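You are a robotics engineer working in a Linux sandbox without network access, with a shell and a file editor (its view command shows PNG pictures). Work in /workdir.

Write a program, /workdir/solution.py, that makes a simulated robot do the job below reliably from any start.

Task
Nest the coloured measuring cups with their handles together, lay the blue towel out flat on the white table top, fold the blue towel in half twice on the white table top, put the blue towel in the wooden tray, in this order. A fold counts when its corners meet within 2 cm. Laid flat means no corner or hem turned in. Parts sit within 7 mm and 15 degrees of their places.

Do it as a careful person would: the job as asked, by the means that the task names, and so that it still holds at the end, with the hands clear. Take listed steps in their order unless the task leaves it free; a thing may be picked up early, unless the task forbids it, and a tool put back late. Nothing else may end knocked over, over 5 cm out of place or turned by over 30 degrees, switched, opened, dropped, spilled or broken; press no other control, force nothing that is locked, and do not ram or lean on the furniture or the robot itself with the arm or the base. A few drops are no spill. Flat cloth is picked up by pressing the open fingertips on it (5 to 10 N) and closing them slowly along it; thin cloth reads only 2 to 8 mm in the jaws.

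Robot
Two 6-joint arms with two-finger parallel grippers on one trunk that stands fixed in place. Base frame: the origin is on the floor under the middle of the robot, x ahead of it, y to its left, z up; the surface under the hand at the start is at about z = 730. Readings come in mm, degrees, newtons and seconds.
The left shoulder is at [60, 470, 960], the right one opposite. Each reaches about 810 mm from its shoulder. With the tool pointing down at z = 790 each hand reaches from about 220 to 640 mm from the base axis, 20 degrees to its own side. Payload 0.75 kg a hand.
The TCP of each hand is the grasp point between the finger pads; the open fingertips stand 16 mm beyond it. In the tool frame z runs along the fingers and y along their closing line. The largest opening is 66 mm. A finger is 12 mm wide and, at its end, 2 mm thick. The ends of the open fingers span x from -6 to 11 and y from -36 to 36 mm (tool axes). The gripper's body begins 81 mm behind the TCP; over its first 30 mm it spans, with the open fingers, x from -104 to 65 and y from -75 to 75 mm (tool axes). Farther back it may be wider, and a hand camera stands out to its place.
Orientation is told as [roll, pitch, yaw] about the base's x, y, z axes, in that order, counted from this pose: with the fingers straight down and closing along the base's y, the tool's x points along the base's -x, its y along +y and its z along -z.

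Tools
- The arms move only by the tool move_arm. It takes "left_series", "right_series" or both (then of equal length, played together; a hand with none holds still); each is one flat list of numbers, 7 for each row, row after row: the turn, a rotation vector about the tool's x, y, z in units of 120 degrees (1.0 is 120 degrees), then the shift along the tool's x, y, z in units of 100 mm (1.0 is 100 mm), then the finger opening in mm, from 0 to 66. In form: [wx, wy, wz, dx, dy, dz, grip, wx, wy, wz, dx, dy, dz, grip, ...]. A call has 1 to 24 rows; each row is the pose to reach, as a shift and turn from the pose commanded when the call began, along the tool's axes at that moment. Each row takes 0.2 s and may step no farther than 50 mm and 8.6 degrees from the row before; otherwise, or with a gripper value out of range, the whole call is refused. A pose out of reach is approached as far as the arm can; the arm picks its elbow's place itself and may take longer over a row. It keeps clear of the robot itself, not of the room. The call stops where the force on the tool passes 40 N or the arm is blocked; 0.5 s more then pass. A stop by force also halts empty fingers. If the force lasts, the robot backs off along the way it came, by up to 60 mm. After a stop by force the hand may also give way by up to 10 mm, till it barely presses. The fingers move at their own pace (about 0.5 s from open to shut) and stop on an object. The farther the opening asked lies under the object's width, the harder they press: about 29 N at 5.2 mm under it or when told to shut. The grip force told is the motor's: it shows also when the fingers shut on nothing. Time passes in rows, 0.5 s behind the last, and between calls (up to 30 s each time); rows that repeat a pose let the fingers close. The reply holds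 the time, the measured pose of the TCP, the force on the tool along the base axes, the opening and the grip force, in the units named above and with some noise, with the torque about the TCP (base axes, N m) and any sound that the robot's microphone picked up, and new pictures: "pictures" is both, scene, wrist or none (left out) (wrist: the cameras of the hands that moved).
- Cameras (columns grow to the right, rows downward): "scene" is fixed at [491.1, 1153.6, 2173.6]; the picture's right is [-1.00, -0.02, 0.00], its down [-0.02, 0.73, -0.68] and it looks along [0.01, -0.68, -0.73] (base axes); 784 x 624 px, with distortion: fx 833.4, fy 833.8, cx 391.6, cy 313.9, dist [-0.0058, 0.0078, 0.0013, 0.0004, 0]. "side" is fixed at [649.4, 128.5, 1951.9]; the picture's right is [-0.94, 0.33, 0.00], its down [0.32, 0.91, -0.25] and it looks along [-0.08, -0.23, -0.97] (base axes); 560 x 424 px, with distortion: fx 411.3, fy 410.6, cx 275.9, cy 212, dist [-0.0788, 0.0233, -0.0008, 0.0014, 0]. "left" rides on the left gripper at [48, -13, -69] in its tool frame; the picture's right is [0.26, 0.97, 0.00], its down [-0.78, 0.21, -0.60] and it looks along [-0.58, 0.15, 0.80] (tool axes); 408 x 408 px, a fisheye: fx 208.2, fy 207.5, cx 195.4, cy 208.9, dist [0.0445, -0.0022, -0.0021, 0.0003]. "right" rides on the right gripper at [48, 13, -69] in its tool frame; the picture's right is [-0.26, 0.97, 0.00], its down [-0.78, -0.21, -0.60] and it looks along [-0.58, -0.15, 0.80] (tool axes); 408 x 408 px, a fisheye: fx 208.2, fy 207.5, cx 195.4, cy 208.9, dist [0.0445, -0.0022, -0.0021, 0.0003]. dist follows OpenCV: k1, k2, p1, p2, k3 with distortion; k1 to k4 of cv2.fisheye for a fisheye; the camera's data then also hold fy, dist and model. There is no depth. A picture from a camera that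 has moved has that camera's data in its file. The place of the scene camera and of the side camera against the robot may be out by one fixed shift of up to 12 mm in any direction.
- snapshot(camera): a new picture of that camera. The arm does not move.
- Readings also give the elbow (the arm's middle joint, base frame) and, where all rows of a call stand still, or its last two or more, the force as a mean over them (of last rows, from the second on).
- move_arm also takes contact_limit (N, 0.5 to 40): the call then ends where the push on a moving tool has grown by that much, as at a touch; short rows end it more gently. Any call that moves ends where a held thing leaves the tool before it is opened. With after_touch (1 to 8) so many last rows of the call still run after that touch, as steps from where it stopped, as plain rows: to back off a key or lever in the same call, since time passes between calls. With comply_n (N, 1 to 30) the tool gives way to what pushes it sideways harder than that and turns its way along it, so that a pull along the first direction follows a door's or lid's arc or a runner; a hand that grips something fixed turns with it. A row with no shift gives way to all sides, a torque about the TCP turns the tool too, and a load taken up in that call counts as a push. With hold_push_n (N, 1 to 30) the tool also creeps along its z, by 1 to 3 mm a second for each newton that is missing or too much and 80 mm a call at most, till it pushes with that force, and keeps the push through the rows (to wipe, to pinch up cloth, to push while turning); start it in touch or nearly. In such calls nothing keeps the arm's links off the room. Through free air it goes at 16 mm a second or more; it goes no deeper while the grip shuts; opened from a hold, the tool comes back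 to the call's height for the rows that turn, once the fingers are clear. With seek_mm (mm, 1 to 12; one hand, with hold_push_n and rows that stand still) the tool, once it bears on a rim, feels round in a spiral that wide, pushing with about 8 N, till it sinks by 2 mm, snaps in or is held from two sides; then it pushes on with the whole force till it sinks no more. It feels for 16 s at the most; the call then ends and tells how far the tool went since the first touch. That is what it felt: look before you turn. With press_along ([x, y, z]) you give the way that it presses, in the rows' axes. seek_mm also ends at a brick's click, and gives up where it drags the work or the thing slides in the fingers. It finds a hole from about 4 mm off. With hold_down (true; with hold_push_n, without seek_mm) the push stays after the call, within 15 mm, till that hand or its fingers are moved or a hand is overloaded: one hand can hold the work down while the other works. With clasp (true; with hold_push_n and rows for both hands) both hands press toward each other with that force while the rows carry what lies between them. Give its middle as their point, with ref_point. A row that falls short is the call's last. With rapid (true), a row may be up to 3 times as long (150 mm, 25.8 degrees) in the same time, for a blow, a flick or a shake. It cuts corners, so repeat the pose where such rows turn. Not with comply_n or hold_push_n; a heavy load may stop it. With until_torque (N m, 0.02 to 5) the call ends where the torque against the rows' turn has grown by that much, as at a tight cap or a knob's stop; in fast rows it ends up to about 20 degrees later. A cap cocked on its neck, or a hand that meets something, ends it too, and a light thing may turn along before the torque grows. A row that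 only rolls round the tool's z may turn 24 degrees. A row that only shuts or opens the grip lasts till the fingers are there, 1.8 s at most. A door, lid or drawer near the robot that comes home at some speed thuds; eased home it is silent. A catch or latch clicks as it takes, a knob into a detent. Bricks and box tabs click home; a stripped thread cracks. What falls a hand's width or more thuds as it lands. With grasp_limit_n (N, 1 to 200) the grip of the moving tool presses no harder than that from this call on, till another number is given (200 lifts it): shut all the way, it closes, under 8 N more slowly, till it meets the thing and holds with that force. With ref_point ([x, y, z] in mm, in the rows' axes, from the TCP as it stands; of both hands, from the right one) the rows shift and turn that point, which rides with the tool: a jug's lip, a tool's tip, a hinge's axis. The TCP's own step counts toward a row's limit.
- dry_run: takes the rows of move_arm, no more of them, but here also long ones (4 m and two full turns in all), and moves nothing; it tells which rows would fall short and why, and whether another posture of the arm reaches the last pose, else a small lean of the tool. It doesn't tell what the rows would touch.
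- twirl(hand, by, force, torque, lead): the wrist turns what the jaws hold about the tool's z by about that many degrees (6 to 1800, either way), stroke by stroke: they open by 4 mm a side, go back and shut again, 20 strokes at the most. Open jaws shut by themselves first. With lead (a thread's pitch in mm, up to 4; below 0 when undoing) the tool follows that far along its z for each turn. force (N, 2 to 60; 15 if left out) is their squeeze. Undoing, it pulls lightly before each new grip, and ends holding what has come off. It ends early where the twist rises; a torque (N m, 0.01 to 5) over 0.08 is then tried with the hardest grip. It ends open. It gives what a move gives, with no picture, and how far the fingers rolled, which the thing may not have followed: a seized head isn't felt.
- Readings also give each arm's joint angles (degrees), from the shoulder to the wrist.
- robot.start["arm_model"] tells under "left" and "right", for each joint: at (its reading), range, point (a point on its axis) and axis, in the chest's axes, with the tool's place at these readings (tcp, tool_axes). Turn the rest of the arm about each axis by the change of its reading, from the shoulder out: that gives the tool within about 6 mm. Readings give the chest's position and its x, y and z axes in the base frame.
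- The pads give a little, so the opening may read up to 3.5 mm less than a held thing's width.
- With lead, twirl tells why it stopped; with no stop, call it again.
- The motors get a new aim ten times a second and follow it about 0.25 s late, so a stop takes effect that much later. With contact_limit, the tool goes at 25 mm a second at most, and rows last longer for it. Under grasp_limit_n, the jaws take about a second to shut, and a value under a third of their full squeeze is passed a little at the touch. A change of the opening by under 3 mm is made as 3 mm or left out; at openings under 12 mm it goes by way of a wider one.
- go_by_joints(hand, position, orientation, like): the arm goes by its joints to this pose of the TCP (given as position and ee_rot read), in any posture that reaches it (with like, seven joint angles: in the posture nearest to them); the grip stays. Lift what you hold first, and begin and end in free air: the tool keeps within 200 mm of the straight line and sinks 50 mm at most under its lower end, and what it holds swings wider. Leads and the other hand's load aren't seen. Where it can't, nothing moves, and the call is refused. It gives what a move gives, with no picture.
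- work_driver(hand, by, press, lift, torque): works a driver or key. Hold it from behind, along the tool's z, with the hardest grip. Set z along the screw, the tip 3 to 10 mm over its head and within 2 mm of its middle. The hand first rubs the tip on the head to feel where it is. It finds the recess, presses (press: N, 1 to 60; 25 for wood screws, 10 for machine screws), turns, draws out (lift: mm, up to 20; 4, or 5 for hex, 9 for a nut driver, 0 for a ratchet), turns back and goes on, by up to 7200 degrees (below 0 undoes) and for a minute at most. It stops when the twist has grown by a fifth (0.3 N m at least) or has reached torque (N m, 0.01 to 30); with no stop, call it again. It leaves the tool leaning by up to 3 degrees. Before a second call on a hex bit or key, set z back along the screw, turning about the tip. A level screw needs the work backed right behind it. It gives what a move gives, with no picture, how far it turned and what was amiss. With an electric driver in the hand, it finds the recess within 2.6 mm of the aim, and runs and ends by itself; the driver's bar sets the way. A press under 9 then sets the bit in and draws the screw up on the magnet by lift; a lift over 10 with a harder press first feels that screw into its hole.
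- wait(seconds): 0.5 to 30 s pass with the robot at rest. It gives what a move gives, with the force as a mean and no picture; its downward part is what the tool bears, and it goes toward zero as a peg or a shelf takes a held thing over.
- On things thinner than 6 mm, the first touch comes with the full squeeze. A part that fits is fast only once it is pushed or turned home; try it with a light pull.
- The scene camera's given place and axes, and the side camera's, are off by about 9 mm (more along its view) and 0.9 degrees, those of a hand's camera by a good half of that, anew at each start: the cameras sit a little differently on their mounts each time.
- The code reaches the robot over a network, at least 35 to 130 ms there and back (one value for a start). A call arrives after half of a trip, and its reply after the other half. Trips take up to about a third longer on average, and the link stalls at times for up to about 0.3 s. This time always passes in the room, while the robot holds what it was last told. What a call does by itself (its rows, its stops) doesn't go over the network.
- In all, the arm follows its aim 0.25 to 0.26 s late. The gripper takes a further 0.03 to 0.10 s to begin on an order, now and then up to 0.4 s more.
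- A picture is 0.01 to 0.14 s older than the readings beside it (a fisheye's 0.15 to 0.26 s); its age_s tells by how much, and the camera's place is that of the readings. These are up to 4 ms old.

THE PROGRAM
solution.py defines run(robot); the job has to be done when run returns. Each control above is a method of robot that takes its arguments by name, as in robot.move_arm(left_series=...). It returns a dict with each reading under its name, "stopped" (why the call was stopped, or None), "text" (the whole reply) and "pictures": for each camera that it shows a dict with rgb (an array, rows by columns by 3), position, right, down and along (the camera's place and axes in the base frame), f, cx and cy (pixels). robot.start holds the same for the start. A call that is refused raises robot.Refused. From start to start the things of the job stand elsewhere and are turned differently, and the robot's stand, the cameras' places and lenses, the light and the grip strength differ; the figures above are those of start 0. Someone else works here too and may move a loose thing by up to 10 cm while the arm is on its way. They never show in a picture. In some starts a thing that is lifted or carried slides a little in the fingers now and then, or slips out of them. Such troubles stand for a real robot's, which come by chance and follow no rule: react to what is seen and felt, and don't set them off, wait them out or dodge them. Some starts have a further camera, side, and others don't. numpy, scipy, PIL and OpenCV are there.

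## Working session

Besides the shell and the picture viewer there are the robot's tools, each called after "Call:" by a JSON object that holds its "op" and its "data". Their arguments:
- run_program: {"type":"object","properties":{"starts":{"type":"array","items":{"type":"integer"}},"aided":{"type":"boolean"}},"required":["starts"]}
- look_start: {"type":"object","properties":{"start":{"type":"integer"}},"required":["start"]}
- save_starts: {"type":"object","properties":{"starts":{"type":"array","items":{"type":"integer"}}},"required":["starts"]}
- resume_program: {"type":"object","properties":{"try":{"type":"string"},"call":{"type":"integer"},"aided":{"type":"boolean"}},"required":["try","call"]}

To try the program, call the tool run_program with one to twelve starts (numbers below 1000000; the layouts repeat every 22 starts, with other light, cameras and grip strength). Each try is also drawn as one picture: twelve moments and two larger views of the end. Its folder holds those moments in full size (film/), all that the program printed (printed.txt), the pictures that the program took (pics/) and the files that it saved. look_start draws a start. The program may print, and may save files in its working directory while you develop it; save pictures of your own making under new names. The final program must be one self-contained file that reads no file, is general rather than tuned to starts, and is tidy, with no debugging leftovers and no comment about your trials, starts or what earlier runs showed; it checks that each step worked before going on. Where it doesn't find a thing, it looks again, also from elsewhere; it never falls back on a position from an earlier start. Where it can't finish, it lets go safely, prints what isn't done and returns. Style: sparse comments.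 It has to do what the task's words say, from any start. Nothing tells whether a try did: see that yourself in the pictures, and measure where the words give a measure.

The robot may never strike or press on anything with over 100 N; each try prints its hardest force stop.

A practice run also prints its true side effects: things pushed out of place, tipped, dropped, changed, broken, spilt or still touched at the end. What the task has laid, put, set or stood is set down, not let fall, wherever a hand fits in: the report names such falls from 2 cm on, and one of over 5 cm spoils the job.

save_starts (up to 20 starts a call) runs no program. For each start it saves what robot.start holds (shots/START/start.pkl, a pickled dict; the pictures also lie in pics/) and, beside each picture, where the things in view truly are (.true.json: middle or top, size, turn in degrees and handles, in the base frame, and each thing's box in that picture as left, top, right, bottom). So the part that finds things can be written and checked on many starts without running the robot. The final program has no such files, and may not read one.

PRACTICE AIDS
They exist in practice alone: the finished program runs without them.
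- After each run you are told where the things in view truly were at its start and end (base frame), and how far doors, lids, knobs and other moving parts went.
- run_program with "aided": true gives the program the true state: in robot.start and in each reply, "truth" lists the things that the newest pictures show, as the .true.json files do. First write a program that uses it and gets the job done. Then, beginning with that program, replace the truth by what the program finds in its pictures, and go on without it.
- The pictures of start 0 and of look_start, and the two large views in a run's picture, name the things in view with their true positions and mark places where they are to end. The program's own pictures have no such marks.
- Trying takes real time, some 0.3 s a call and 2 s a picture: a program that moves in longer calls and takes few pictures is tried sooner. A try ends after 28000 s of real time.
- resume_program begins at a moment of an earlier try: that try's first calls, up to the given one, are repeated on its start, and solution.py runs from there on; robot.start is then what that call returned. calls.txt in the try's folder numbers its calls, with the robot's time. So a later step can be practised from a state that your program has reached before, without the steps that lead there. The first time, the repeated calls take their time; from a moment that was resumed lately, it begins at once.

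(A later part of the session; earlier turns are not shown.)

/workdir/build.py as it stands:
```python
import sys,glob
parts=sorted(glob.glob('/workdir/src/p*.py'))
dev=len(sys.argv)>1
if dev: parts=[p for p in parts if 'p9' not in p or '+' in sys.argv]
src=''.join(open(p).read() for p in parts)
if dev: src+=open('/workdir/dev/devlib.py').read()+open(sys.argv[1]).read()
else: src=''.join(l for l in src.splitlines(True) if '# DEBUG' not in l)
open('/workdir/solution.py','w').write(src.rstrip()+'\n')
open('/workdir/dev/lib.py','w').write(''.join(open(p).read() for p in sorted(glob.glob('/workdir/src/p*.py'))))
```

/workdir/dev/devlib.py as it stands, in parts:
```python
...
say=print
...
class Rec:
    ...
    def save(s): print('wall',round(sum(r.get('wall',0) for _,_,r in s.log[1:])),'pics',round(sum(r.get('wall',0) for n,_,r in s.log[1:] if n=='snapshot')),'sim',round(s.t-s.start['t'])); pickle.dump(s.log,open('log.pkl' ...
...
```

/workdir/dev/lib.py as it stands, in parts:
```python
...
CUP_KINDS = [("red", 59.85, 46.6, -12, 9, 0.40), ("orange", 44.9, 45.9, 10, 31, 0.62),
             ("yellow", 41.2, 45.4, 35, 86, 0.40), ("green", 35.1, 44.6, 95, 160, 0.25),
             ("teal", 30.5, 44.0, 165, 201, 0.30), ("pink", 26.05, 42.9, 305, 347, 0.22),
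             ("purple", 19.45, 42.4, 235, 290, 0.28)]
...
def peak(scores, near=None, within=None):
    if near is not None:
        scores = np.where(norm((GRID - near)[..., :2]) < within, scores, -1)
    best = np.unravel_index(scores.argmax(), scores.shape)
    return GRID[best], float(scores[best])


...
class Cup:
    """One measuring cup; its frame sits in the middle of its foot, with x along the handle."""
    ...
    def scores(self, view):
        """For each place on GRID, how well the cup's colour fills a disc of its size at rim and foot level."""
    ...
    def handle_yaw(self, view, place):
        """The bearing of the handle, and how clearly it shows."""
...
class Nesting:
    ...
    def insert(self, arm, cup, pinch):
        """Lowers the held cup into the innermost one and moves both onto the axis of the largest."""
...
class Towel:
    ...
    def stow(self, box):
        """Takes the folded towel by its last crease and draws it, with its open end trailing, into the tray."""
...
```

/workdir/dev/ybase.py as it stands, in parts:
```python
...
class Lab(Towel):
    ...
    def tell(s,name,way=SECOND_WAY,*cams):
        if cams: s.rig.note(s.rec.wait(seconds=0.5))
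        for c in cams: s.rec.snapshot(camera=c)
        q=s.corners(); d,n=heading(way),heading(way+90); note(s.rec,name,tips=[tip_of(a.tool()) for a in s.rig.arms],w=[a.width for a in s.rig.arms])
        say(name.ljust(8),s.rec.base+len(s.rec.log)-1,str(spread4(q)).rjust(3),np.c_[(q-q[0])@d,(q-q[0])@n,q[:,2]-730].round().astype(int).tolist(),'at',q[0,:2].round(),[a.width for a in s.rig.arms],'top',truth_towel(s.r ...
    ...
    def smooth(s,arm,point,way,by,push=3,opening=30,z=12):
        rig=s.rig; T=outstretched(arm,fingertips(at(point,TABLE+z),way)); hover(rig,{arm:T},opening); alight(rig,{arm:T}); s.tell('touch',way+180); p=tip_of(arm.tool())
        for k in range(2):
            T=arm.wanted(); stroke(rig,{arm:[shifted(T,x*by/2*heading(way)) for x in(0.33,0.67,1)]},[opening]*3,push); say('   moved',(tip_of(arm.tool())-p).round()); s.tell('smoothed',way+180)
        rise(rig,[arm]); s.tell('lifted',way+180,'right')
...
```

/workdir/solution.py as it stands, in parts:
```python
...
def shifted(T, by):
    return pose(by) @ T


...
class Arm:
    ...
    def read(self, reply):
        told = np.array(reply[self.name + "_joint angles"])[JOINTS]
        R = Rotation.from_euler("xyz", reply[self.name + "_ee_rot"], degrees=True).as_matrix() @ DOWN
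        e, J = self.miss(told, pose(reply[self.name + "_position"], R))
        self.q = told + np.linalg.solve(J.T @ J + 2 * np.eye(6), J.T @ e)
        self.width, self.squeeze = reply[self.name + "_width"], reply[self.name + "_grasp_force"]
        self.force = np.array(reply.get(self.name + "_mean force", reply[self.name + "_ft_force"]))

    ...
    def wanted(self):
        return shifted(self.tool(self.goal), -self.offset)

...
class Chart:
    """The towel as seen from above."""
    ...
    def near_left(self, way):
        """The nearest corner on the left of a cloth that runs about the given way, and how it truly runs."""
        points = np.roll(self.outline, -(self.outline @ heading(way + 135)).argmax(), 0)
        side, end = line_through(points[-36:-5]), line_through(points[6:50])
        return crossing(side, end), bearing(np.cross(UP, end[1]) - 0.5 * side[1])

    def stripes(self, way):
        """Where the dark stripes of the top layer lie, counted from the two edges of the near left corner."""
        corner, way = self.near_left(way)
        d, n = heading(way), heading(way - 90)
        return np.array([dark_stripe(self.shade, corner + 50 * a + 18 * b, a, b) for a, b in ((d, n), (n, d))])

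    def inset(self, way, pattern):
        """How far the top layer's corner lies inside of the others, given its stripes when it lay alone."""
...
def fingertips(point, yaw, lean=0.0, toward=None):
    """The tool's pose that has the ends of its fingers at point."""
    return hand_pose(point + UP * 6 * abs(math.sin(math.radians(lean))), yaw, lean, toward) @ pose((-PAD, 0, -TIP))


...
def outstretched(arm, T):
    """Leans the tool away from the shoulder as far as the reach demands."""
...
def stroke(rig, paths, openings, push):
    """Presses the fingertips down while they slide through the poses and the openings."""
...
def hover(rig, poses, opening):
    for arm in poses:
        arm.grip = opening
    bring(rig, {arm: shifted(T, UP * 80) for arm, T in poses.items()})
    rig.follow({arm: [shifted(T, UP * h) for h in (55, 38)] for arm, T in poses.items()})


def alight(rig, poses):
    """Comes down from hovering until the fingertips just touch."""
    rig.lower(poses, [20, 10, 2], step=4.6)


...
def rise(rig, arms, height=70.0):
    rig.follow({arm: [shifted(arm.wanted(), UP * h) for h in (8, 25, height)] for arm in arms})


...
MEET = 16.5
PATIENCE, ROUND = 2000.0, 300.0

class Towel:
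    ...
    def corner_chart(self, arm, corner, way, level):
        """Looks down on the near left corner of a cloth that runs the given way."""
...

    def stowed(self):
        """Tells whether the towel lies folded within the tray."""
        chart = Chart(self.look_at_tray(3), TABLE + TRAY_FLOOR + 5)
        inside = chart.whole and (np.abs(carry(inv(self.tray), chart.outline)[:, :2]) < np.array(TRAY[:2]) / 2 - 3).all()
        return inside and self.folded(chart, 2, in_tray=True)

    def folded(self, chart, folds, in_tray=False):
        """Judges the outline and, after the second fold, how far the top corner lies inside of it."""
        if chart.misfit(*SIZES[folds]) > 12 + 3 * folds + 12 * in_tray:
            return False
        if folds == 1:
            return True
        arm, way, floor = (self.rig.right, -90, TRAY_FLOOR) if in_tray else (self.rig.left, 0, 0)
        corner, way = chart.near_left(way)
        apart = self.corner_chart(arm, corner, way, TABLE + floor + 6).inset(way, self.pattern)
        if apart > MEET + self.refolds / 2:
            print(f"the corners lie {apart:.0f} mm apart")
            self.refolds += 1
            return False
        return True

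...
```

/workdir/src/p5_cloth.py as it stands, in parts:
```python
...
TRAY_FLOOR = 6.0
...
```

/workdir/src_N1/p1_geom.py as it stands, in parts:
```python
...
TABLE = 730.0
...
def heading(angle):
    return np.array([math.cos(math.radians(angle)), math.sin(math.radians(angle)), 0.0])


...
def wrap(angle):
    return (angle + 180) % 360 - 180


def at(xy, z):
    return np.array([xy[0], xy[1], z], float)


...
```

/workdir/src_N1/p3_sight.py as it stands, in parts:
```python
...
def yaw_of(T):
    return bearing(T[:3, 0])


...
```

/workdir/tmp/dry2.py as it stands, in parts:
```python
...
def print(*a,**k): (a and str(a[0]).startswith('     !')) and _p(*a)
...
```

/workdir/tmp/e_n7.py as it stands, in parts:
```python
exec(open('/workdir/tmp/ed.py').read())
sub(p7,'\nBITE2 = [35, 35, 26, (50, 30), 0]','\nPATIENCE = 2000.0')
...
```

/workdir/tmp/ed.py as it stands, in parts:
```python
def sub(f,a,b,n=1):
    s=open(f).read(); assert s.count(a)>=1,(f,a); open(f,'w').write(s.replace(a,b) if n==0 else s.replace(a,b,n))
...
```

```bash
cd /workdir && cat dev/ybase.py | head -150; ls -t tmp/q | head -8; for f in $(ls -t tmp/q/* | head -40); do head -1 $f; done | uniq -c; grep -l smooth tmp/q/* | head; grep -n "def inset" -A32 src/p5_cloth.py; grep -n "def near_left" -A22 src/p5_cloth.py
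```

```text
import os,glob,traceback
ROOT='074_start79'
def pop():
    for f in sorted(glob.glob('/workdir/tmp/q/*.todo')):
        try: os.rename(f,f[:-5]+'.done'); return open(f[:-5]+'.done').read()
        except OSError: pass
class Lab(Towel):
    def setup(s,rec):
        s.rec=rec; s.G=gauge(ROOT); R=pickle.load(open(f'/workdir/runs/{ROOT}/res.pkl','rb')); s.near=255
        s.cups[:]=[Cup(*k) for k in CUP_KINDS]
        for c,d in zip(s.cups,pickle.load(open(f'/workdir/runs/{ROOT}/state.pkl','rb'))['cups']): c.__dict__.update(d)
        s.tray=[e for e in R if e['label']=='stowed'][0]['tray']
        global find_tray,bring; f,b,l=find_tray,bring,s.rig.look; find_tray=lambda v:s.tray; bring=lambda *a:None; s.rig.look=lambda *a:[None]; g=s.rig.right.grip
        s.look_at_tray(); find_tray,bring=f,b; del s.rig.look; s.rig.right.grip=g
        i=[k for k,e in enumerate(R) if e['label']=='fold1'][0]; p=carry(s.G,[e for e in R[:i] if e['label']=='scan'][-1]['truth']['own_corners'])
        o=np.argsort(-p[:,1]); top=sorted(o[:2],key=lambda k:p[k,0]); bot=sorted(o[2:],key=lambda k:p[k,0]); s.order=[top[1],bot[1],bot[0],top[0]]
    def corners(s):
        s.rec.snapshot(camera='scene'); return carry(s.G,truth_towel(s.rec)['own_corners'])[s.order]
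    def tell(s,name,way=SECOND_WAY,*cams):
        if cams: s.rig.note(s.rec.wait(seconds=0.5))
        for c in cams: s.rec.snapshot(camera=c)
        q=s.corners(); d,n=heading(way),heading(way+90); note(s.rec,name,tips=[tip_of(a.tool()) for a in s.rig.arms],w=[a.width for a in s.rig.arms])
        say(name.ljust(8),s.rec.base+len(s.rec.log)-1,str(spread4(q)).rjust(3),np.c_[(q-q[0])@d,(q-q[0])@n,q[:,2]-730].round().astype(int).tolist(),'at',q[0,:2].round(),[a.width for a in s.rig.arms],'top',truth_towel(s.rec)['top_z']); return q
    def half(s,name):
        q=s.corners(); a=unit(at(q[2]+q[3]-q[0]-q[1],0)); n=np.cross(a,UP); note(s.rec,name,tips=[0])
        say(name.ljust(8),s.rec.base+len(s.rec.log)-1,'held',np.round([(q[3]-q[2])@v for v in(a,n)]),'trail',np.round([(q[0]-q[1])@v for v in(a,n)]),'z',(q[:,2]-730).round(),'at',q[:,:2].round().tolist()); return q
    def probes(s):
        for e in RES:
            if e['label']=='upeek': say('  peek',e['guess'][:2].round(),e['corner'][:2].round(),round(e['way']))
            if e['label'] in('in','bite','uhang','uland','umid','uclosed') and e['o']:
                q=carry(s.G,e['o']['own_corners'])[s.order]; d,n=heading(SECOND_WAY),heading(SECOND_WAY+90)
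                say(' ',e['label'].ljust(8),e['call']+s.rec.base,np.c_[(q-q[0])@d,(q-q[0])@n,q[:,2]-730].round().astype(int).tolist(),'at',q[0,:2].round(),'held',norm(q[2:]-e['tips'][0]).round(),e.get('w',''),(e['corner'][:2].round(),round(e['way'])) if 'corner' in e else '')
    def squeeze(s,force,opening=0):
        R=s.rig.right; s.rig.send({R:[R.aim]*3},{R:[opening]*3},landed=True,grasp_limit_n=force)
    def take(s,box,depth=48,opening=OPEN,thick=3,push=8):
        park(s.rig,s.rig.left)
        sides=[(box[k]+box[k+1],bearing(box[k+1]-box[k])-90) for k in(0,2)]; ends,s.first=max(sides,key=lambda side:heading(side[1])@heading(-50))
        s.pin=ends/2-depth*heading(s.first); s.depth=depth
        s.lean=scoop(s.rig,s.rig.right,s.pin,s.first+180,opening,thick,push); s.tell('taken',s.first,'right')
    def take2(s,box,depth,opening,slide,push=8):
        rig,arm=s.rig,s.rig.right; park(rig,rig.left); s.first=bearing(box[3]-box[2])-90; s.pin=pin=(box[2]+box[3])/2-depth*heading(s.first); s.depth=depth; inward=s.first+180
        op=steps(opening,max(11,opening-52)); s.lean=lean=next((l for l in range(0,45,3) if strain(arm,astride(pin,inward,op[-1],3,l))<570),45)
        st={arm:astride(pin,inward,opening,3,lean)}; hover(rig,st,opening); alight(rig,st)
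        stroke(rig,{arm:[shifted(astride(pin+slide*(k+1)/len(op)*heading(inward),inward,o,3,lean),UP*2) for k,o in enumerate(op)]},op,push); nip(rig,[arm]); s.pin=pin+slide*heading(inward); s.tell('taken',s.first,'right')
    def drag(s,span=42,height=65,roll=20,marks=(1,10,22,30,36,41)):
        rig,arm,pin,first,lean=s.rig,s.rig.right,s.pin,s.first,s.lean; last=wrap(yaw_of(s.tray))-90; back=71-s.depth
        a,b=pin-(span+back)*heading(first),at(s.tray[:2,3],TABLE)-6*heading(last); t=np.linspace(0,1,40)[:,None]
        curve=(1-t)**3*a+3*t*(1-t)**2*(a+70*heading(first))+3*t**2*(1-t)*(b-170*heading(last))+t**3*b
        held=lambda point,h,way,roll=roll:rolled(arm,tilted(fingertips(at(point,TABLE+h),way+90,lean),roll,way+180),way+180)
        ways=unit(np.gradient(curve,axis=0)); path=[held(pin,12,first,5)]+[held(p+span*w,height,bearing(w)) for p,w in zip(curve,ways)]
        landing=[held(b+(34+x)*heading(last),h,last,r) for x,h,r in((back-14,40,roll),(back-6,18,roll),(back,14,max(0,roll)),(back+8,26,5),(back+18,50,5),(back+20,105,0))]
        k=0
        for m in marks:
            sweep(rig,[{arm:T} for T in path[k:m+1]],15); k=m+1; s.tell('drag%d'%m,bearing(ways[min(39,max(0,m-5))]),*(['right'] if m in(1,) else []))
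        sweep(rig,[{arm:T} for T in path[k:]+landing[:3]],15); s.tell('landed',last); rig.fingers([arm],20); rig.move(arm,*landing[3:],step=10); s.tell('free',last,'right')
    def ease(s,box,depth=95,angle=35,by=14,push=4):
        rig,arm=s.rig,s.rig.left; way=bearing(box[3]-box[0])-90-angle
        T=s.pinch_pose(arm,[(box[3]+depth*heading(way),way+90)],0,(0,180)); hover(rig,{arm:T},OPEN); alight(rig,{arm:T})
        rub(rig,[arm],OPEN-by,push,by/2*heading(way)); s.half('eased'); rise(rig,[arm]); s.half('lifted')
    def smooth(s,arm,point,way,by,push=3,opening=30,z=12):
        rig=s.rig; T=outstretched(arm,fingertips(at(point,TABLE+z),way)); hover(rig,{arm:T},opening); alight(rig,{arm:T}); s.tell('touch',way+180); p=tip_of(arm.tool())
        for k in range(2):
            T=arm.wanted(); stroke(rig,{arm:[shifted(T,x*by/2*heading(way)) for x in(0.33,0.67,1)]},[opening]*3,push); say('   moved',(tip_of(arm.tool())-p).round()); s.tell('smoothed',way+180)
        rise(rig,[arm]); s.tell('lifted',way+180,'right')
def run(robot):
    global QUIET; QUIET=True
    code=pop(); RUN,CALL=code.split()[1],int(code.split()[2]); rec=Rec(robot); rig=resume(rec,RUN,CALL); T=Lab(rig,[]); T.setup(rec); t0=time.time()
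    try: exec(code,dict(globals(),T=T,rig=rig,rec=rec,L=rig.left,R=rig.right,GL=globals()))
    except Exception as e: say(traceback.format_exc()[-500:])
    finally: rec.save(); pickle.dump(RES,open('res.pkl','wb')); say('clock',round(t0)%10000,round(time.time())%10000)
34.done
33.done
32.done
31.done
30.done
29.done
28.done
27.done
      9 # 080_start79 618
      2 # 078_start79 576
      1 # 074_start79 533
      1 # 075_start79 566
      1 # 075_start79 588
      1 # 074_start79 533
      2 # 070_start72 492
      3 # 055_start72 427
      3 FOLDS[0].trailing=8; FOLDS[0].place=(350,-135)
      1 FOLDS[0].trailing=3; FOLDS[0].place=(350,-125)
      1 FOLDS[0].trailing=35; FOLDS[0].place=(375,-105)
      1 FOLDS[0].place=(330,-50)
      1 FOLDS[0].trailing=35; FOLDS[0].place=(375,-105)
      1 T.finish1(); T.fold2(); T.scoop2(); T.hang_in(); T.unscoop()
      1 T.reopen(); ch=T.scan(); T.long_fold(ch,inset=30); ch=T.scan(); T.tell('half')
      1 T.reopen(); ch=T.scan(); T.tell('flat'); T.long_fold(ch); ch=T.scan(); T.tell('half')
tmp/q/22.done
151:    def inset(self, way, pattern):
152-        """How far the top layer's corner lies inside of the others, given its stripes when it lay alone."""
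153-        shift = (self.stripes(way) - pattern + 6) % CHECKS - 6
154-        corner, way = self.near_left(way)
155-        d, n = heading(way), heading(way - 90)
156-        outer, inner = (dark_stripe(self.shade, corner + 42 * n + (shift[0] + s) * d, n, d, 24) for s in (-5, 19))
157-        # Checks that are out of line belong to a lower layer, so the top one begins a whole check farther in.
158-        if abs((outer - inner + CHECKS / 2) % CHECKS - CHECKS / 2) > 4.5:
159-            shift[0] += CHECKS
160-        print('   inset', shift, outer, inner)  # DEBUG
161-        return norm(shift.clip(0))
162-
163-    def bulge(self, start, end):
164-        """How far the outline keeps away from this line."""
165-        return norm(np.linspace(start, end, 30)[:, None] - self.outline).min(1).max()
166-
167-    def rectangle(self):
168-        """The corners of four lines fitted to the outline, anticlockwise, with the nearer long side first."""
169-        points = self.outline
170-        box = np.array([at(p, TABLE) for p in cv2.boxPoints(cv2.minAreaRect(np.float32(points[:, :2])))])
171-        box = box if np.cross(box[1] - box[0], box[2] - box[1])[2] > 0 else box[::-1]
172-        for _ in range(2):
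173-            ways = unit(np.roll(box, -1, 0) - box)
174-            nearest = np.cross(ways, points[:, None] - box)[..., 2].argmin(1)
175-            sides = [points[nearest == k] for k in range(4)]
176-            if min(map(len, sides)) >= 10:
177-                lines = [line_through(side[(side @ way).argsort()]) for side, way in zip(sides, ways)]
178-                box = np.array([crossing(lines[k - 1], lines[k]) for k in range(4)])
179-        sides = np.roll(box, -1, 0) - box
180-        return np.roll(box, -(norm(sides) + np.roll(norm(sides), 2) - 0.1 * sides[:, 1]).argmax(), 0)
181-
182-    def misfit(self, deep, wide):
183-        """How far the outline is from a rectangle of this size, on the whole."""
139:    def near_left(self, way):
140-        """The nearest corner on the left of a cloth that runs about the given way, and how it truly runs."""
141-        points = np.roll(self.outline, -(self.outline @ heading(way + 135)).argmax(), 0)
142-        side, end = line_through(points[-36:-5]), line_through(points[6:50])
143-        return crossing(side, end), bearing(np.cross(UP, end[1]) - 0.5 * side[1])
144-
145-    def stripes(self, way):
146-        """Where the dark stripes of the top layer lie, counted from the two edges of the near left corner."""
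147-        corner, way = self.near_left(way)
148-        d, n = heading(way), heading(way - 90)
149-        return np.array([dark_stripe(self.shade, corner + 50 * a + 18 * b, a, b) for a, b in ((d, n), (n, d))])
150-
151-    def inset(self, way, pattern):
152-        """How far the top layer's corner lies inside of the others, given its stripes when it lay alone."""
153-        shift = (self.stripes(way) - pattern + 6) % CHECKS - 6
154-        corner, way = self.near_left(way)
155-        d, n = heading(way), heading(way - 90)
156-        outer, inner = (dark_stripe(self.shade, corner + 42 * n + (shift[0] + s) * d, n, d, 24) for s in (-5, 19))
157-        # Checks that are out of line belong to a lower layer, so the top one begins a whole check farther in.
158-        if abs((outer - inner + CHECKS / 2) % CHECKS - CHECKS / 2) > 4.5:
159-            shift[0] += CHECKS
160-        print('   inset', shift, outer, inner)  # DEBUG
161-        return norm(shift.clip(0))
```

```bash
cd /workdir && cat > tmp/q/35.todo <<'E'
# 080_start79 618
box=np.array([[297,9,730],[280,-206,730],[417,-218,730],[452,-2,730.]])
T.tell('table',-90-5)
T.stow(box); last=wrap(yaw_of(T.tray))-90; T.tell('stowed',last)
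c=at(T.tray[:2,3],TABLE)
T.smooth(R,c-25*heading(last),last+180,16,push=3,opening=50,z=TRAY_FLOOR+12)
E
cat tmp/q/22.done; python3 build.py dev/ybase.py; grep -n "^def stroke" -A16 src/p6_hands.py; grep -n "^def alight" -A16 src/p6_hands.py;  grep -n "^def hover" -A16 src/p6_hands.py; grep -n "^def rise" -A8 src/p6_hands.py; grep -n "TRAY" src/p5_cloth.py src/p1_geom.py src/p3_sight.py | head -4
```

```text
# 075_start79 566
box=np.array([[339,2,730],[379,-280,730],[588,-248,730],[546,38,730.]]); T.ease(box)
try: T.fold_again(box)
finally: T.probes()
ch=T.scan(); T.tell('quarter'); box=ch.rectangle(); say(box[:,:2].round().tolist())
T.take(box); T.drag(roll=0,marks=(1,30,41))
q=T.corners(); last=wrap(yaw_of(T.tray))-90; T.smooth(R,q[3]+30*heading(last)-45*heading(last+90),last+180,20)
57:def stroke(rig, paths, openings, push):
58-    """Presses the fingertips down while they slide through the poses and the openings."""
59-    aims, grips, closing = {}, {}, openings[-1] < openings[0]
60-    for arm, path in paths.items():
61-        goals = [arm.goal]
62-        for T in path:
63-            goals.append(arm.solve(T, goals[-1]))
64-            if goals[-1] is None:
65-                raise Trouble(f"the {arm.name} hand cannot reach {T[:3, 3].round()}")
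66-        aims[arm] = arm.aims(goals[:1], push / 2) + arm.aims(goals[:1] * 2 + goals[1:], push)
67-        grips[arm] = np.r_[[arm.grip] * 3, openings]
68-    rig.send(aims, grips, landed=True, grasp_limit_n=200 if closing else NIP)
69-
70-
71-def nip(rig, arms):
72-    """Shuts the fingers on a ridge of cloth, gently so as not to snarl it; a thick one needs more."""
73-    for force in (NIP, 16):
98:def alight(rig, poses):
99-    """Comes down from hovering until the fingertips just touch."""
100-    rig.lower(poses, [20, 10, 2], step=4.6)
101-
102-
103-def scoop(rig, arm, pin, inward, opening, thickness, push, ahead=0.0):
104-    """Takes a crease: one fingertip holds the towel down at pin while the other slides under it.
105-
106-    The arm yields to the friction of the sliding finger; aiming ahead by as much keeps the pin in its place.
107-    """
108-    openings = steps(opening, max(11, opening - 52))
109-    pins = np.linspace(pin, pin + ahead * heading(inward), len(openings) + 1)[1:]
110-    lean = next((lean for lean in range(0, 45, 3) if strain(arm, astride(pin, inward, openings[-1], thickness, lean)) < 570), 45)
111-    start = {arm: astride(pin, inward, opening, thickness, lean)}
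112-    hover(rig, start, opening)
113-    alight(rig, start)
114-    path = [shifted(astride(pin, inward, opening, thickness, lean), UP * 2) for pin, opening in zip(pins, openings)]
91:def hover(rig, poses, opening):
92-    for arm in poses:
93-        arm.grip = opening
94-    bring(rig, {arm: shifted(T, UP * 80) for arm, T in poses.items()})
95-    rig.follow({arm: [shifted(T, UP * h) for h in (55, 38)] for arm, T in poses.items()})
96-
97-
98-def alight(rig, poses):
99-    """Comes down from hovering until the fingertips just touch."""
100-    rig.lower(poses, [20, 10, 2], step=4.6)
101-
102-
103-def scoop(rig, arm, pin, inward, opening, thickness, push, ahead=0.0):
104-    """Takes a crease: one fingertip holds the towel down at pin while the other slides under it.
105-
106-    The arm yields to the friction of the sliding finger; aiming ahead by as much keeps the pin in its place.
107-    """
129:def rise(rig, arms, height=70.0):
130-    rig.follow({arm: [shifted(arm.wanted(), UP * h) for h in (8, 25, height)] for arm in arms})
131-
132-
133-def sweep(rig, stations, step=20.0):
134-    """Takes the hands through a list of stations, each a pose per arm, and checks that they still hold."""
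135-    rig.follow({arm: [station[arm] for station in stations] for arm in stations[0]}, step=step)
136-    if not all(arm.holds() for arm in stations[0]):
137-        raise Trouble("the towel slipped")
src/p5_cloth.py:7:TRAY = 288.0, 228.0, 30.0
src/p5_cloth.py:8:TRAY_FLOOR = 6.0
src/p5_cloth.py:230:    wood, seen = mosaic(views, woodness, TABLE + TRAY[2])
src/p5_cloth.py:242:        outside = np.maximum(np.abs(x * along[0] + y * along[1]) - TRAY[0] / 2, np.abs(x * across[0] + y * across[1]) - TRAY[1] / 2)
```

Call:
{"op": "resume_program", "data": {"try": "080_start79", "call": 618, "aided": true}}

```text
start 79: the program ran to its end; ended at 951 s after 37 calls; force stops 0; side effects: none; picture: runs/092_start79/film.png
truly, at the start (base frame, mm): plastic measure middle [592.0, 70.0, 753.0], turned -2.0 degrees; plastic measure middle [699.0, -116.0, 753.0], turned 9.0 degrees; plastic measure middle [354.0, 179.0, 753.0], turned 149.0 degrees; plastic measure middle [392.0, -23.0, 752.0], turned 179.0 degrees; plastic measure middle [676.0, 208.0, 752.0], turned -34.0 degrees; plastic measure middle [356.0, -131.0, 752.0], turned -90.0 degrees; plastic measure middle [278.0, 30.0, 751.0], turned -97.0 degrees; blue towel middle [505.0, -273.0, 758.0], its own corners [[544.0, -275.0, 731.0], [477.0, -399.0, 731.0], [553.0, -315.0, 731.0], [487.0, -143.0, 731.0]], 18% lying open; white table top top [595.0, -240.0, 730.0], turned 90.0 degrees; wooden tray top [458.0, -545.0, 736.0], turned -89.0 degrees; wooden tray middle [458.0, -545.0, 745.0], turned -89.0 degrees
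truly, at the end (base frame, mm): plastic measure middle [436.0, 179.0, 753.0], turned 1.0 degrees; plastic measure middle [437.0, 176.0, 757.0], turned 2.0 degrees; plastic measure middle [436.0, 174.0, 761.0], turned 1.0 degrees; plastic measure middle [435.0, 176.0, 764.0], turned 2.0 degrees; plastic measure middle [434.0, 175.0, 768.0], turned 1.0 degrees; plastic measure middle [435.0, 176.0, 771.0], turned -2.0 degrees; plastic measure middle [437.0, 178.0, 775.0], turned 1.0 degrees; blue towel middle [460.0, -548.0, 741.0], its own corners [[562.0, -492.0, 744.0], [560.0, -473.0, 741.0], [559.0, -473.0, 739.0], [560.0, -470.0, 738.0]], 26% lying open; white table top top [595.0, -240.0, 730.0], turned 90.0 degrees; wooden tray top [458.0, -545.0, 736.0], turned -89.0 degrees; wooden tray middle [458.0, -545.0, 745.0], turned -89.0 degrees
table    619  11 [[0, 0, 1], [2, -10, 2], [5, -9, 4], [6, -2, 7]] at [307.  11.] [65.9, 65.9] top 744.0
stowed   641  23 [[0, 0, 8], [3, -1, 9], [3, 0, 11], [22, 2, 14]] at [ 557. -476.] [65.9, 20.0] top 762.0
touch    647  23 [[0, 0, 8], [3, -1, 9], [3, 0, 11], [22, 2, 14]] at [ 557. -476.] [65.9, 50.0] top 762.0
   moved [-2.  9. -3.]
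smoothed 649  23 [[0, 0, 8], [3, -1, 9], [3, 0, 11], [22, 2, 14]] at [ 557. -476.] [65.9, 50.0] top 762.0
   moved [-4. 18. -5.]
smoothed 651  23 [[0, 0, 8], [3, -1, 9], [3, 0, 11], [22, 3, 14]] at [ 557. -476.] [65.9, 50.0] top 762.0
lifted   655  23 [[0, 0, 8], [3, -1, 9], [3, 0, 11], [22, 2, 14]] at [ 557. -476.] [65.9, 50.0] top 762.0
clock 5699 5834
```

```bash
cd /workdir && cat > tmp/q/36.todo <<'E'
# 080_start79 618
box=np.array([[297,9,730],[280,-206,730],[417,-218,730],[452,-2,730.]])
T.stow(box); last=wrap(yaw_of(T.tray))-90; T.tell('stowed',last)
c=at(T.tray[:2,3],TABLE)
T.smooth(R,c-20*heading(last)+55*heading(last+90),last+180,20,push=5,opening=50,z=TRAY_FLOOR+4)
E
ls runs/092_start79/pics | tail -3
```

```text
713_right.png
714_scene.json
714_scene.png
```

Call:
{"op": "resume_program", "data": {"try": "080_start79", "call": 618, "aided": true}}

```text
start 79: the program ran to its end; ended at 952 s after 36 calls; force stops 0; side effects: none; picture: runs/093_start79/film.png
truly, at the start (base frame, mm): plastic measure middle [592.0, 70.0, 753.0], turned -2.0 degrees; plastic measure middle [699.0, -116.0, 753.0], turned 9.0 degrees; plastic measure middle [354.0, 179.0, 753.0], turned 149.0 degrees; plastic measure middle [392.0, -23.0, 752.0], turned 179.0 degrees; plastic measure middle [676.0, 208.0, 752.0], turned -34.0 degrees; plastic measure middle [356.0, -131.0, 752.0], turned -90.0 degrees; plastic measure middle [278.0, 30.0, 751.0], turned -97.0 degrees; blue towel middle [505.0, -273.0, 758.0], its own corners [[544.0, -275.0, 731.0], [477.0, -399.0, 731.0], [553.0, -315.0, 731.0], [487.0, -143.0, 731.0]], 18% lying open; white table top top [595.0, -240.0, 730.0], turned 90.0 degrees; wooden tray top [458.0, -545.0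, 736.0], turned -89.0 degrees; wooden tray middle [458.0, -545.0, 745.0], turned -89.0 degrees
truly, at the end (base frame, mm): plastic measure middle [436.0, 179.0, 753.0], turned 1.0 degrees; plastic measure middle [437.0, 176.0, 757.0], turned 2.0 degrees; plastic measure middle [436.0, 174.0, 761.0], turned 1.0 degrees; plastic measure middle [435.0, 176.0, 764.0], turned 2.0 degrees; plastic measure middle [434.0, 175.0, 768.0], turned 1.0 degrees; plastic measure middle [435.0, 176.0, 771.0], turned -2.0 degrees; plastic measure middle [437.0, 178.0, 775.0], turned 1.0 degrees; blue towel middle [459.0, -548.0, 741.0], its own corners [[560.0, -480.0, 742.0], [559.0, -475.0, 740.0], [558.0, -476.0, 738.0], [555.0, -474.0, 737.0]], 25% lying open; white table top top [595.0, -240.0, 730.0], turned 90.0 degrees; wooden tray top [458.0, -545.0, 736.0], turned -89.0 degrees; wooden tray middle [458.0, -545.0, 745.0], turned -89.0 degrees
stowed   640  23 [[0, 0, 8], [2, 3, 9], [2, 4, 10], [21, 8, 13]] at [ 552. -482.] [65.9, 20.4] top 768.0
touch    646  23 [[0, 0, 9], [2, 3, 10], [2, 4, 11], [21, 8, 13]] at [ 552. -482.] [65.9, 50.0] top 768.0
   moved [ 0.  4. -0.]
smoothed 648  21 [[0, 0, 10], [2, 2, 10], [2, 3, 12], [19, 8, 13]] at [ 553. -481.] [65.9, 50.3] top 768.0
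   moved [-0. 14. -0.]
smoothed 650  12 [[0, 0, 11], [1, 3, 12], [1, 4, 14], [9, 8, 14]] at [ 552. -481.] [65.9, 50.3] top 768.0
lifted   654   9 [[0, 0, 7], [2, 3, 8], [1, 4, 10], [6, 5, 12]] at [ 552. -480.] [65.9, 50.3] top 768.0
clock 5908 6065
```

```bash
cd /workdir; python3 - <<'E'
import glob
from PIL import Image
fs=[sorted(glob.glob(f'runs/{r}_start79/pics/*right.png'))[-1] for r in('092','093')]
im=Image.new('RGB',(1632,816))
for k,f in enumerate(fs): im.paste(Image.open(f).resize((816,816)),(816*k,0))
im.save('tmp/v.png')
E
```

```text
(no output)
```

View /workdir/tmp/v.png

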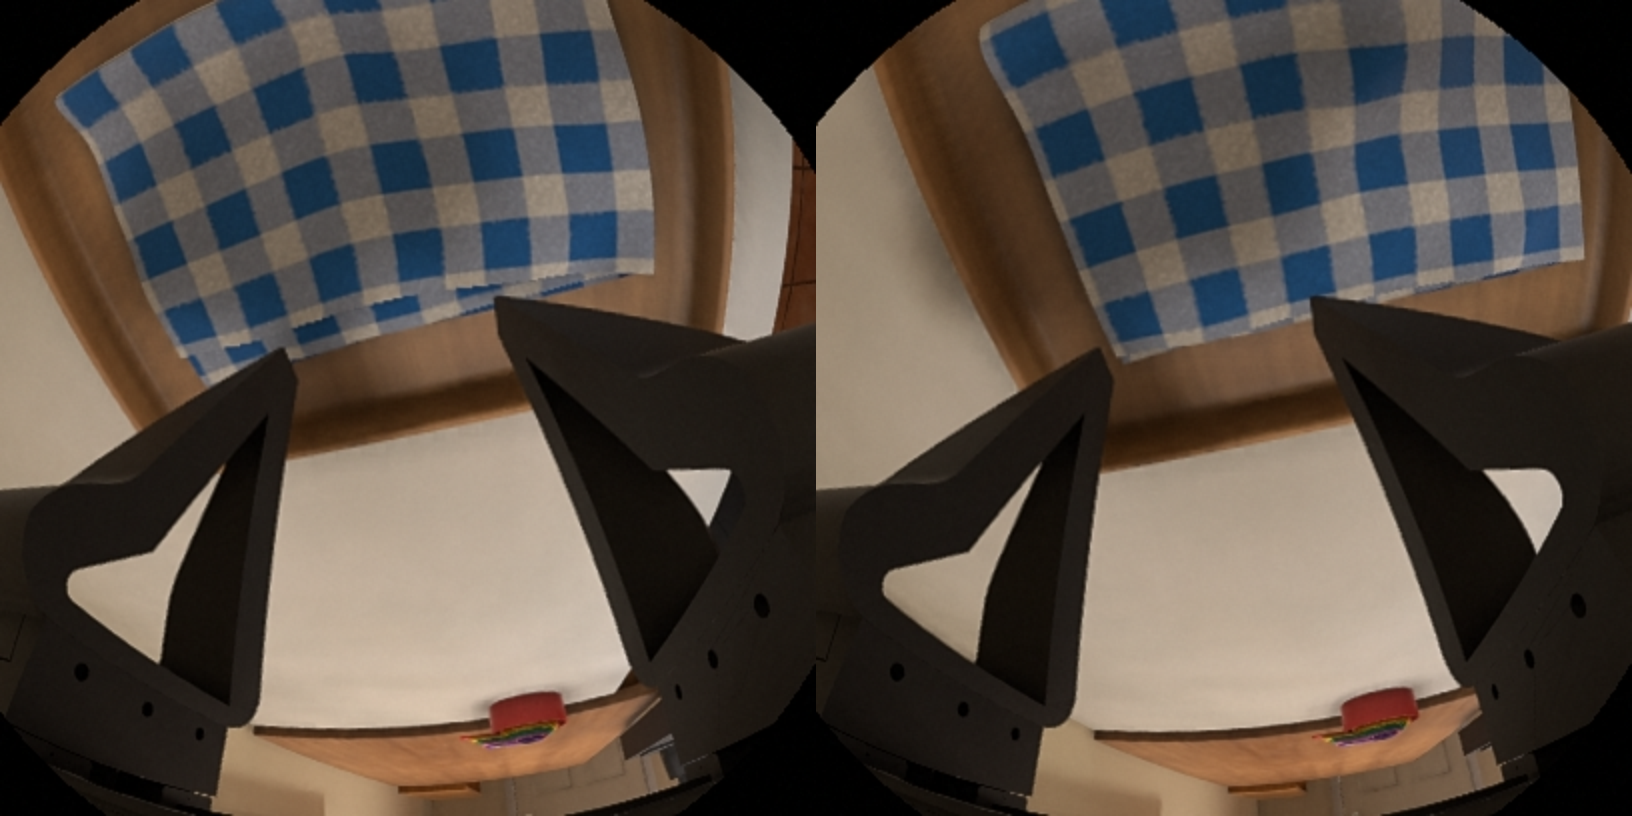

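```bash
cd /workdir && python3 - <<'E'
exec(open('/workdir/tmp/ed.py').read())
sub(p7,'''    def stowed(self):
''','''    def smooth(self, corner, way, by):
        """Strokes the top layer in the tray toward its open corner."""
        rig, arm, d, opening = self.rig, self.rig.right, heading(way), 50
        spot = at(corner + 45 * d + 45 * heading(way - 90), TABLE + TRAY_FLOOR + 4)
        start = {arm: outstretched(arm, fingertips(spot, way + 180))}
        hover(rig, start, opening)
        alight(rig, start)
        for _ in range(2):
            stroke(rig, {arm: [shifted(arm.wanted(), -k * by / 6 * d) for k in (1, 2, 3)]}, [opening] * 3, 5)
        rise(rig, [arm])

    def stowed(self):
''')
sub(p7,'''        apart = self.corner_chart(arm, corner, way, TABLE + floor + 6).inset(way, self.pattern)
''','''        for strokes in range(3 * in_tray, -1, -1):
            close = self.corner_chart(arm, corner, way, TABLE + floor + 6)
            apart = close.inset(way, self.pattern)
            if not strokes or not 12 < apart < 40:
                break
            self.smooth(*close.near_left(way), min(apart, 24))
''')
sub(p7,"PATIENCE, ROUND = 2000.0, 300.0","PATIENCE, ROUND = 6000.0, 600.0")
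sub(p7,'''after the second fold, how far the top corner lies inside of it."""''','''after the second fold, how far the top corner lies inside of it. In the tray that is mended."""''')
E
python3 build.py && cp solution.py tmp/sol_final_a.py
cat > tmp/q/37.todo <<'E'
# 080_start79 618
box=np.array([[297,9,730],[280,-206,730],[417,-218,730],[452,-2,730.]])
T.stow(box); last=wrap(yaw_of(T.tray))-90; q=T.tell('stowed',last)
tin=(q[3]-q[0])@heading(last); orig=Chart.inset
def ins(c,way,pat):
    if T.pattern is None: T.pattern=c.stripes(way)-np.array([tin,0])
    a=orig(c,way,T.pattern); say('apart',a,c.near_left(way)); T.tell('now',last); return a
Chart.inset=ins
say('accepted',T.stowed())
E
python3 build.py dev/ybase.py; grep -n "handle_yaw" -B14 -A12 src/p3_sight.py | sed -n 30,140p; grep -n "handle_yaw" -B10 -A10 src/p4_cups.py; grep -n "def mask" -A10 src/p3_sight.py; grep -n "^class View" -A22 src/*.py | head -40; grep -n CUP_KINDS -A9 src/p3_sight.py | head -14
```

```text
174-    def track(self, view, guess):
175-        """Takes on the pose that fits near the guess, if there is one."""
176-        guess = standing(*guess[:2, 3], yaw_of(guess), self.foot)
177-        T, agree = self.fit(view, guess, [20, 20, 1, 0.15, 0.15, 5])
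178-        if agree >= (20 if self.nested else 35):
179-            self.pose = T
180-        return self.pose is T
181-
182-    def locate(self, view, within=140):
183-        """Updates the cup's pose from a picture; tells whether it was there to be seen."""
184-        known = self.pose
185-        place, score = peak(self.scores(view), None if known is None else known[:3, 3], within)
186-        if score > 0.45:
187:            yaw, clear = self.handle_yaw(view, at(place, self.foot))
188-            if clear > 0.45 and self.track(view, standing(*place[:2], yaw)):
189-                return True
190-        if known is None or not self.track(view, known):
191-            return False
192-        doubted = self.doubts < 6 and (self.handle_missing(view) or gap(known, self.pose)[0] > 15)
193-        if doubted:
194-            self.pose, self.doubts = known, self.doubts + 1
195-        return not doubted
196-
197-
198-def misfit(view, seen, edges):
199-    points, pixels, normals = edges
--
312-            raise Trouble("too few cups in view to calibrate the arms")
313-
314-        def blobs(x):
315-            eyes = [inv(camera) for camera in cameras(x)]
316-            middles = np.c_[x[n:].reshape(-1, 2), np.array(places)[:, 2]]
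317-            return np.concatenate([views[k].pixels(carry(eyes[k], middles[i])) - uv for k, i, uv in spots])
318-
319-        x = np.r_[x[:n], np.array(places)[:, :2].ravel()]
320-        spread = np.r_[ERROR_SPREAD, ERROR_SPREAD, np.full(2 * len(known), 1e5)]
321-        x = robust_fit(blobs, robust_fit(blobs, x, spread, 2 * noise), spread, noise / 2)
322-        adopt(x)
323-
324-    # Then from their outlines, allowing for each camera's blur and a little play in each view.
325-    places = x[n:].reshape(-1, 2)
326:    yaws = [max((cup.handle_yaw(view, at(xy, TABLE)) for view in views), key=lambda found: found[1])[0]
327-            for cup, xy in zip(known, places)]
328-    m = n + 3 * len(known)
329-    x = np.r_[x[:n], np.c_[places, yaws].ravel(), np.zeros(2 + 6 * len(views))]
330-    play = np.tile([0.5, 0.5, 0.5, 0.12, 0.12, 0.12], len(views))
331-    spread = np.r_[ERROR_SPREAD, ERROR_SPREAD, np.full(m - n, 1e5), 1, 1, play]
332-
333-    def sights(x):
334-        poses = [standing(*place) for place in x[n:m].reshape(-1, 3)]
335-        eyes = [inv(camera @ nudge(play)) for camera, play in zip(cameras(x), x[m + 2:].reshape(-1, 6))]
336-        return [(view, cup, eye @ T, x[m + k]) for view, eye, k in zip(views, eyes, own) for cup, T in zip(known, poses)]
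337-
338-    for reach in (7, 3.5, 2.5):
60:    def mask(self, view, vivid=False):
61-        """Pixels of the cup's colour, which glare makes paler; vivid leaves out what could be wood or floor tiles."""
62-        low, high, saturation = self.colour
63-        least = np.where(view.rgb.max(2) > 250, 0.2, min(saturation, 0.33))
64-        mask = ((view.hue - low) % 360 < high - low) & (view.saturation > least) & ~view.dark
65-        if vivid and saturation > 0.5:
66-            mask &= (view.saturation > saturation) & (view.value > 0.5)
67-        return np.float32(mask)
68-
69-    def scores(self, view):
70-        """For each place on GRID, how well the cup's colour fills a disc of its size at rim and foot level."""
src/p1_geom.py:109:class View:
src/p1_geom.py-110-    """A picture with its lens and the pose of its camera."""
src/p1_geom.py-111-
src/p1_geom.py-112-    def __init__(self, picture):
src/p1_geom.py-113-        self.rgb = np.asarray(picture["rgb"])
src/p1_geom.py-114-        axes = np.array([picture["right"], picture["down"], picture["along"]], float).T
src/p1_geom.py-115-        self.pose = pose(picture["position"], Rotation.from_matrix(axes).as_matrix())
src/p1_geom.py-116-        self.focal = np.array([picture["f"], picture.get("fy", picture["f"])])
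src/p1_geom.py-117-        self.centre = np.array([picture["cx"], picture["cy"]])
src/p1_geom.py-118-        self.dist = np.array(picture.get("dist", [0] * 5), float)
src/p1_geom.py-119-        self.fisheye = picture.get("model") == "fisheye"
src/p1_geom.py-120-
src/p1_geom.py-121-    def pixels(self, X):
src/p1_geom.py-122-        """Pixels of points given in the camera's frame."""
src/p1_geom.py-123-        k = self.dist
src/p1_geom.py-124-        if self.fisheye:
src/p1_geom.py-125-            r = np.hypot(X[..., 0], X[..., 1]) + 1e-9
src/p1_geom.py-126-            t = np.minimum(np.arctan2(r, X[..., 2]), 1.6)
src/p1_geom.py-127-            t2 = t * t
src/p1_geom.py-128-            xy = X[..., :2] * (t * (1 + t2 * (k[0] + t2 * (k[1] + t2 * (k[2] + t2 * k[3])))) / r)[..., None]
src/p1_geom.py-129-        else:
src/p1_geom.py-130-            z = np.maximum(X[..., 2], 1e-3)
src/p1_geom.py-131-            x, y = X[..., 0] / z, X[..., 1] / z
5:CUP_KINDS = [("red", 59.85, 46.6, -12, 9, 0.40), ("orange", 44.9, 45.9, 10, 31, 0.62),
6-             ("yellow", 41.2, 45.4, 35, 86, 0.40), ("green", 35.1, 44.6, 95, 160, 0.25),
7-             ("teal", 30.5, 44.0, 165, 201, 0.30), ("pink", 26.05, 42.9, 305, 347, 0.22),
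8-             ("purple", 19.45, 42.4, 235, 290, 0.28)]
9-HANDLE = 50.0
10-WALL = 2.0
11-CELL = 2.0
12-GRID = np.stack(np.meshgrid(np.arange(100, 920, CELL), np.arange(-420, 440, CELL), [TABLE]), -1)[:, :, 0]
13-
14-
```

Call:
{"op": "resume_program", "data": {"try": "080_start79", "call": 618, "aided": true}}

```text
start 79: the program ran to its end; ended at 963 s after 37 calls; force stops 0; side effects: none; picture: runs/094_start79/film.png
truly, at the start (base frame, mm): plastic measure middle [592.0, 70.0, 753.0], turned -2.0 degrees; plastic measure middle [699.0, -116.0, 753.0], turned 9.0 degrees; plastic measure middle [354.0, 179.0, 753.0], turned 149.0 degrees; plastic measure middle [392.0, -23.0, 752.0], turned 179.0 degrees; plastic measure middle [676.0, 208.0, 752.0], turned -34.0 degrees; plastic measure middle [356.0, -131.0, 752.0], turned -90.0 degrees; plastic measure middle [278.0, 30.0, 751.0], turned -97.0 degrees; blue towel middle [505.0, -273.0, 758.0], its own corners [[544.0, -275.0, 731.0], [477.0, -399.0, 731.0], [553.0, -315.0, 731.0], [487.0, -143.0, 731.0]], 18% lying open; white table top top [595.0, -240.0, 730.0], turned 90.0 degrees; wooden tray top [458.0, -545.0, 736.0], turned -89.0 degrees; wooden tray middle [458.0, -545.0, 745.0], turned -89.0 degrees
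truly, at the end (base frame, mm): plastic measure middle [436.0, 179.0, 753.0], turned 1.0 degrees; plastic measure middle [437.0, 176.0, 757.0], turned 2.0 degrees; plastic measure middle [436.0, 174.0, 761.0], turned 1.0 degrees; plastic measure middle [435.0, 176.0, 764.0], turned 2.0 degrees; plastic measure middle [434.0, 175.0, 768.0], turned 1.0 degrees; plastic measure middle [435.0, 176.0, 771.0], turned -2.0 degrees; plastic measure middle [437.0, 178.0, 775.0], turned 1.0 degrees; blue towel middle [461.0, -553.0, 742.0], its own corners [[565.0, -499.0, 743.0], [563.0, -482.0, 741.0], [560.0, -482.0, 739.0], [560.0, -479.0, 737.0]], 24% lying open; white table top top [595.0, -240.0, 730.0], turned 90.0 degrees; wooden tray top [458.0, -545.0, 736.0], turned -89.0 degrees; wooden tray middle [458.0, -545.0, 745.0], turned -89.0 degrees
stowed   641  21 [[0, 0, 7], [3, 0, 9], [3, 3, 11], [20, 5, 13]] at [ 557. -485.] [65.9, 20.0] top 771.0
apart 20.035757585938086 (array([ 558. , -491.8,  730. ]), -89.76834882242288)
now      655  21 [[0, 0, 7], [3, 0, 9], [3, 3, 11], [20, 5, 13]] at [ 557. -485.] [65.9, 65.9] top 771.0
~^^^^^^^^^^^^^^^^^^^^^^^^^^^^^^^^^^^^^^^^^^^^^^^^^^^^^^^^^^^^^^^^^^^^^^^^^^^^^^
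  File "<string>", line 9, in <module>
  File "solution.py", line 2250, in stowed
    return inside and self.folded(chart, 2, in_tray=True)
                      ~~~~~~~~~~~^^^^^^^^^^^^^^^^^^^^^^^^
  File "solution.py", line 2265, in folded
    self.smooth(*close.near_left(way), min(apart, 24))
    ~~~~~~~~~~~^^^^^^^^^^^^^^^^^^^^^^^^^^^^^^^^^^^^^^^
TypeError: Lab.smooth() missing 1 required positional argument: 'by'

clock 6168 6311
```

```bash
cd /workdir && python3 build.py
```

```text
(no output)
```

```bash
cd /workdir && (echo '# 080_start79 618'; echo 'del Lab.smooth'; tail -n +2 tmp/q/37.done) > tmp/q/38.todo && python3 build.py dev/ybase.py && cp dev/lib.py tmp/lib_now.py && cat > tmp/pink.py <<'E'
import sys,json,glob,pickle,os
sys.path.insert(0,'/workdir/tmp')
from lib_now import *
from PIL import Image
def load(f):
    d=json.load(open(f[:-4]+'.json')); d['rgb']=np.array(Image.open(f).convert('RGB')); return d
def tinted(c,v):
    low,high,_=c.colour
    return np.float32(((v.hue-low+8)%360<high-low+16)&(v.saturation>0.1)&~v.dark)
Sight=[x for x in globals().values() if isinstance(x,type) and hasattr(x,'saturation')] or [View]
print(Sight)
def test(f,names):
    d=load(f)
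    try: v=Sight[0](d)
    except Exception as e: print('ERR',e,list(d)); raise
    for k in CUP_KINDS:
        if k[0] not in names: continue
        c=Cup(*k); place,score=peak(c.scores(v),None,140)
        if score<=0.45: continue
        a=c.handle_yaw(v,at(place,c.foot)); m=c.mask; c.mask=lambda view,vivid=False:tinted(c,view); b=c.handle_yaw(v,at(place,c.foot)); del c.mask
        if a[1]<=0.45 or '112' in f: print(f[-32:],k[0],place[:2].round(),round(score,2),'strict',a[0],round(a[1],2),'tint',b[0],round(b[1],2),flush=True)
for n in (241,249,256,264,304,319): test(f'/workdir/runs/091_start112/pics/{n}_left.png',['pink'])
for s in range(101,113):
    fs=sorted(glob.glob(f'/workdir/runs/091_start{s}/pics/0[0-2]*_left.png')+glob.glob(f'/workdir/runs/091_start{s}/pics/0[0-2]*_right.png'))[2:8]
    for f in fs: test(f,['pink'])
E
OMP_NUM_THREADS=1 timeout 100 python3 tmp/pink.py > tmp/pink.out 2>&1 &
sleep 4; cat tmp/pink.out
```

```text
[<class 'lib_now.View'>]
Traceback (most recent call last):
  File "/workdir/tmp/pink.py", line 22, in <module>
    for n in (241,249,256,264,304,319): test(f'/workdir/runs/091_start112/pics/{n}_left.png',['pink'])
                                        ~~~~^^^^^^^^^^^^^^^^^^^^^^^^^^^^^^^^^^^^^^^^^^^^^^^^^^^^^^^^^^
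  File "/workdir/tmp/pink.py", line 18, in test
    c=Cup(*k); place,score=peak(c.scores(v),None,140)
                                ~~~~~~~~^^^
  File "/workdir/tmp/lib_now.py", line 492, in scores
    mask = np.float32(binary_fill_holes(self.mask(view, vivid=True)))
                                        ~~~~~~~~~^^^^^^^^^^^^^^^^^^
  File "/workdir/tmp/lib_now.py", line 485, in mask
    mask = ((view.hue - low) % 360 < high - low) & (view.saturation > least) & ~view.dark
             ^^^^^^^^
AttributeError: 'View' object has no attribute 'hue'
```

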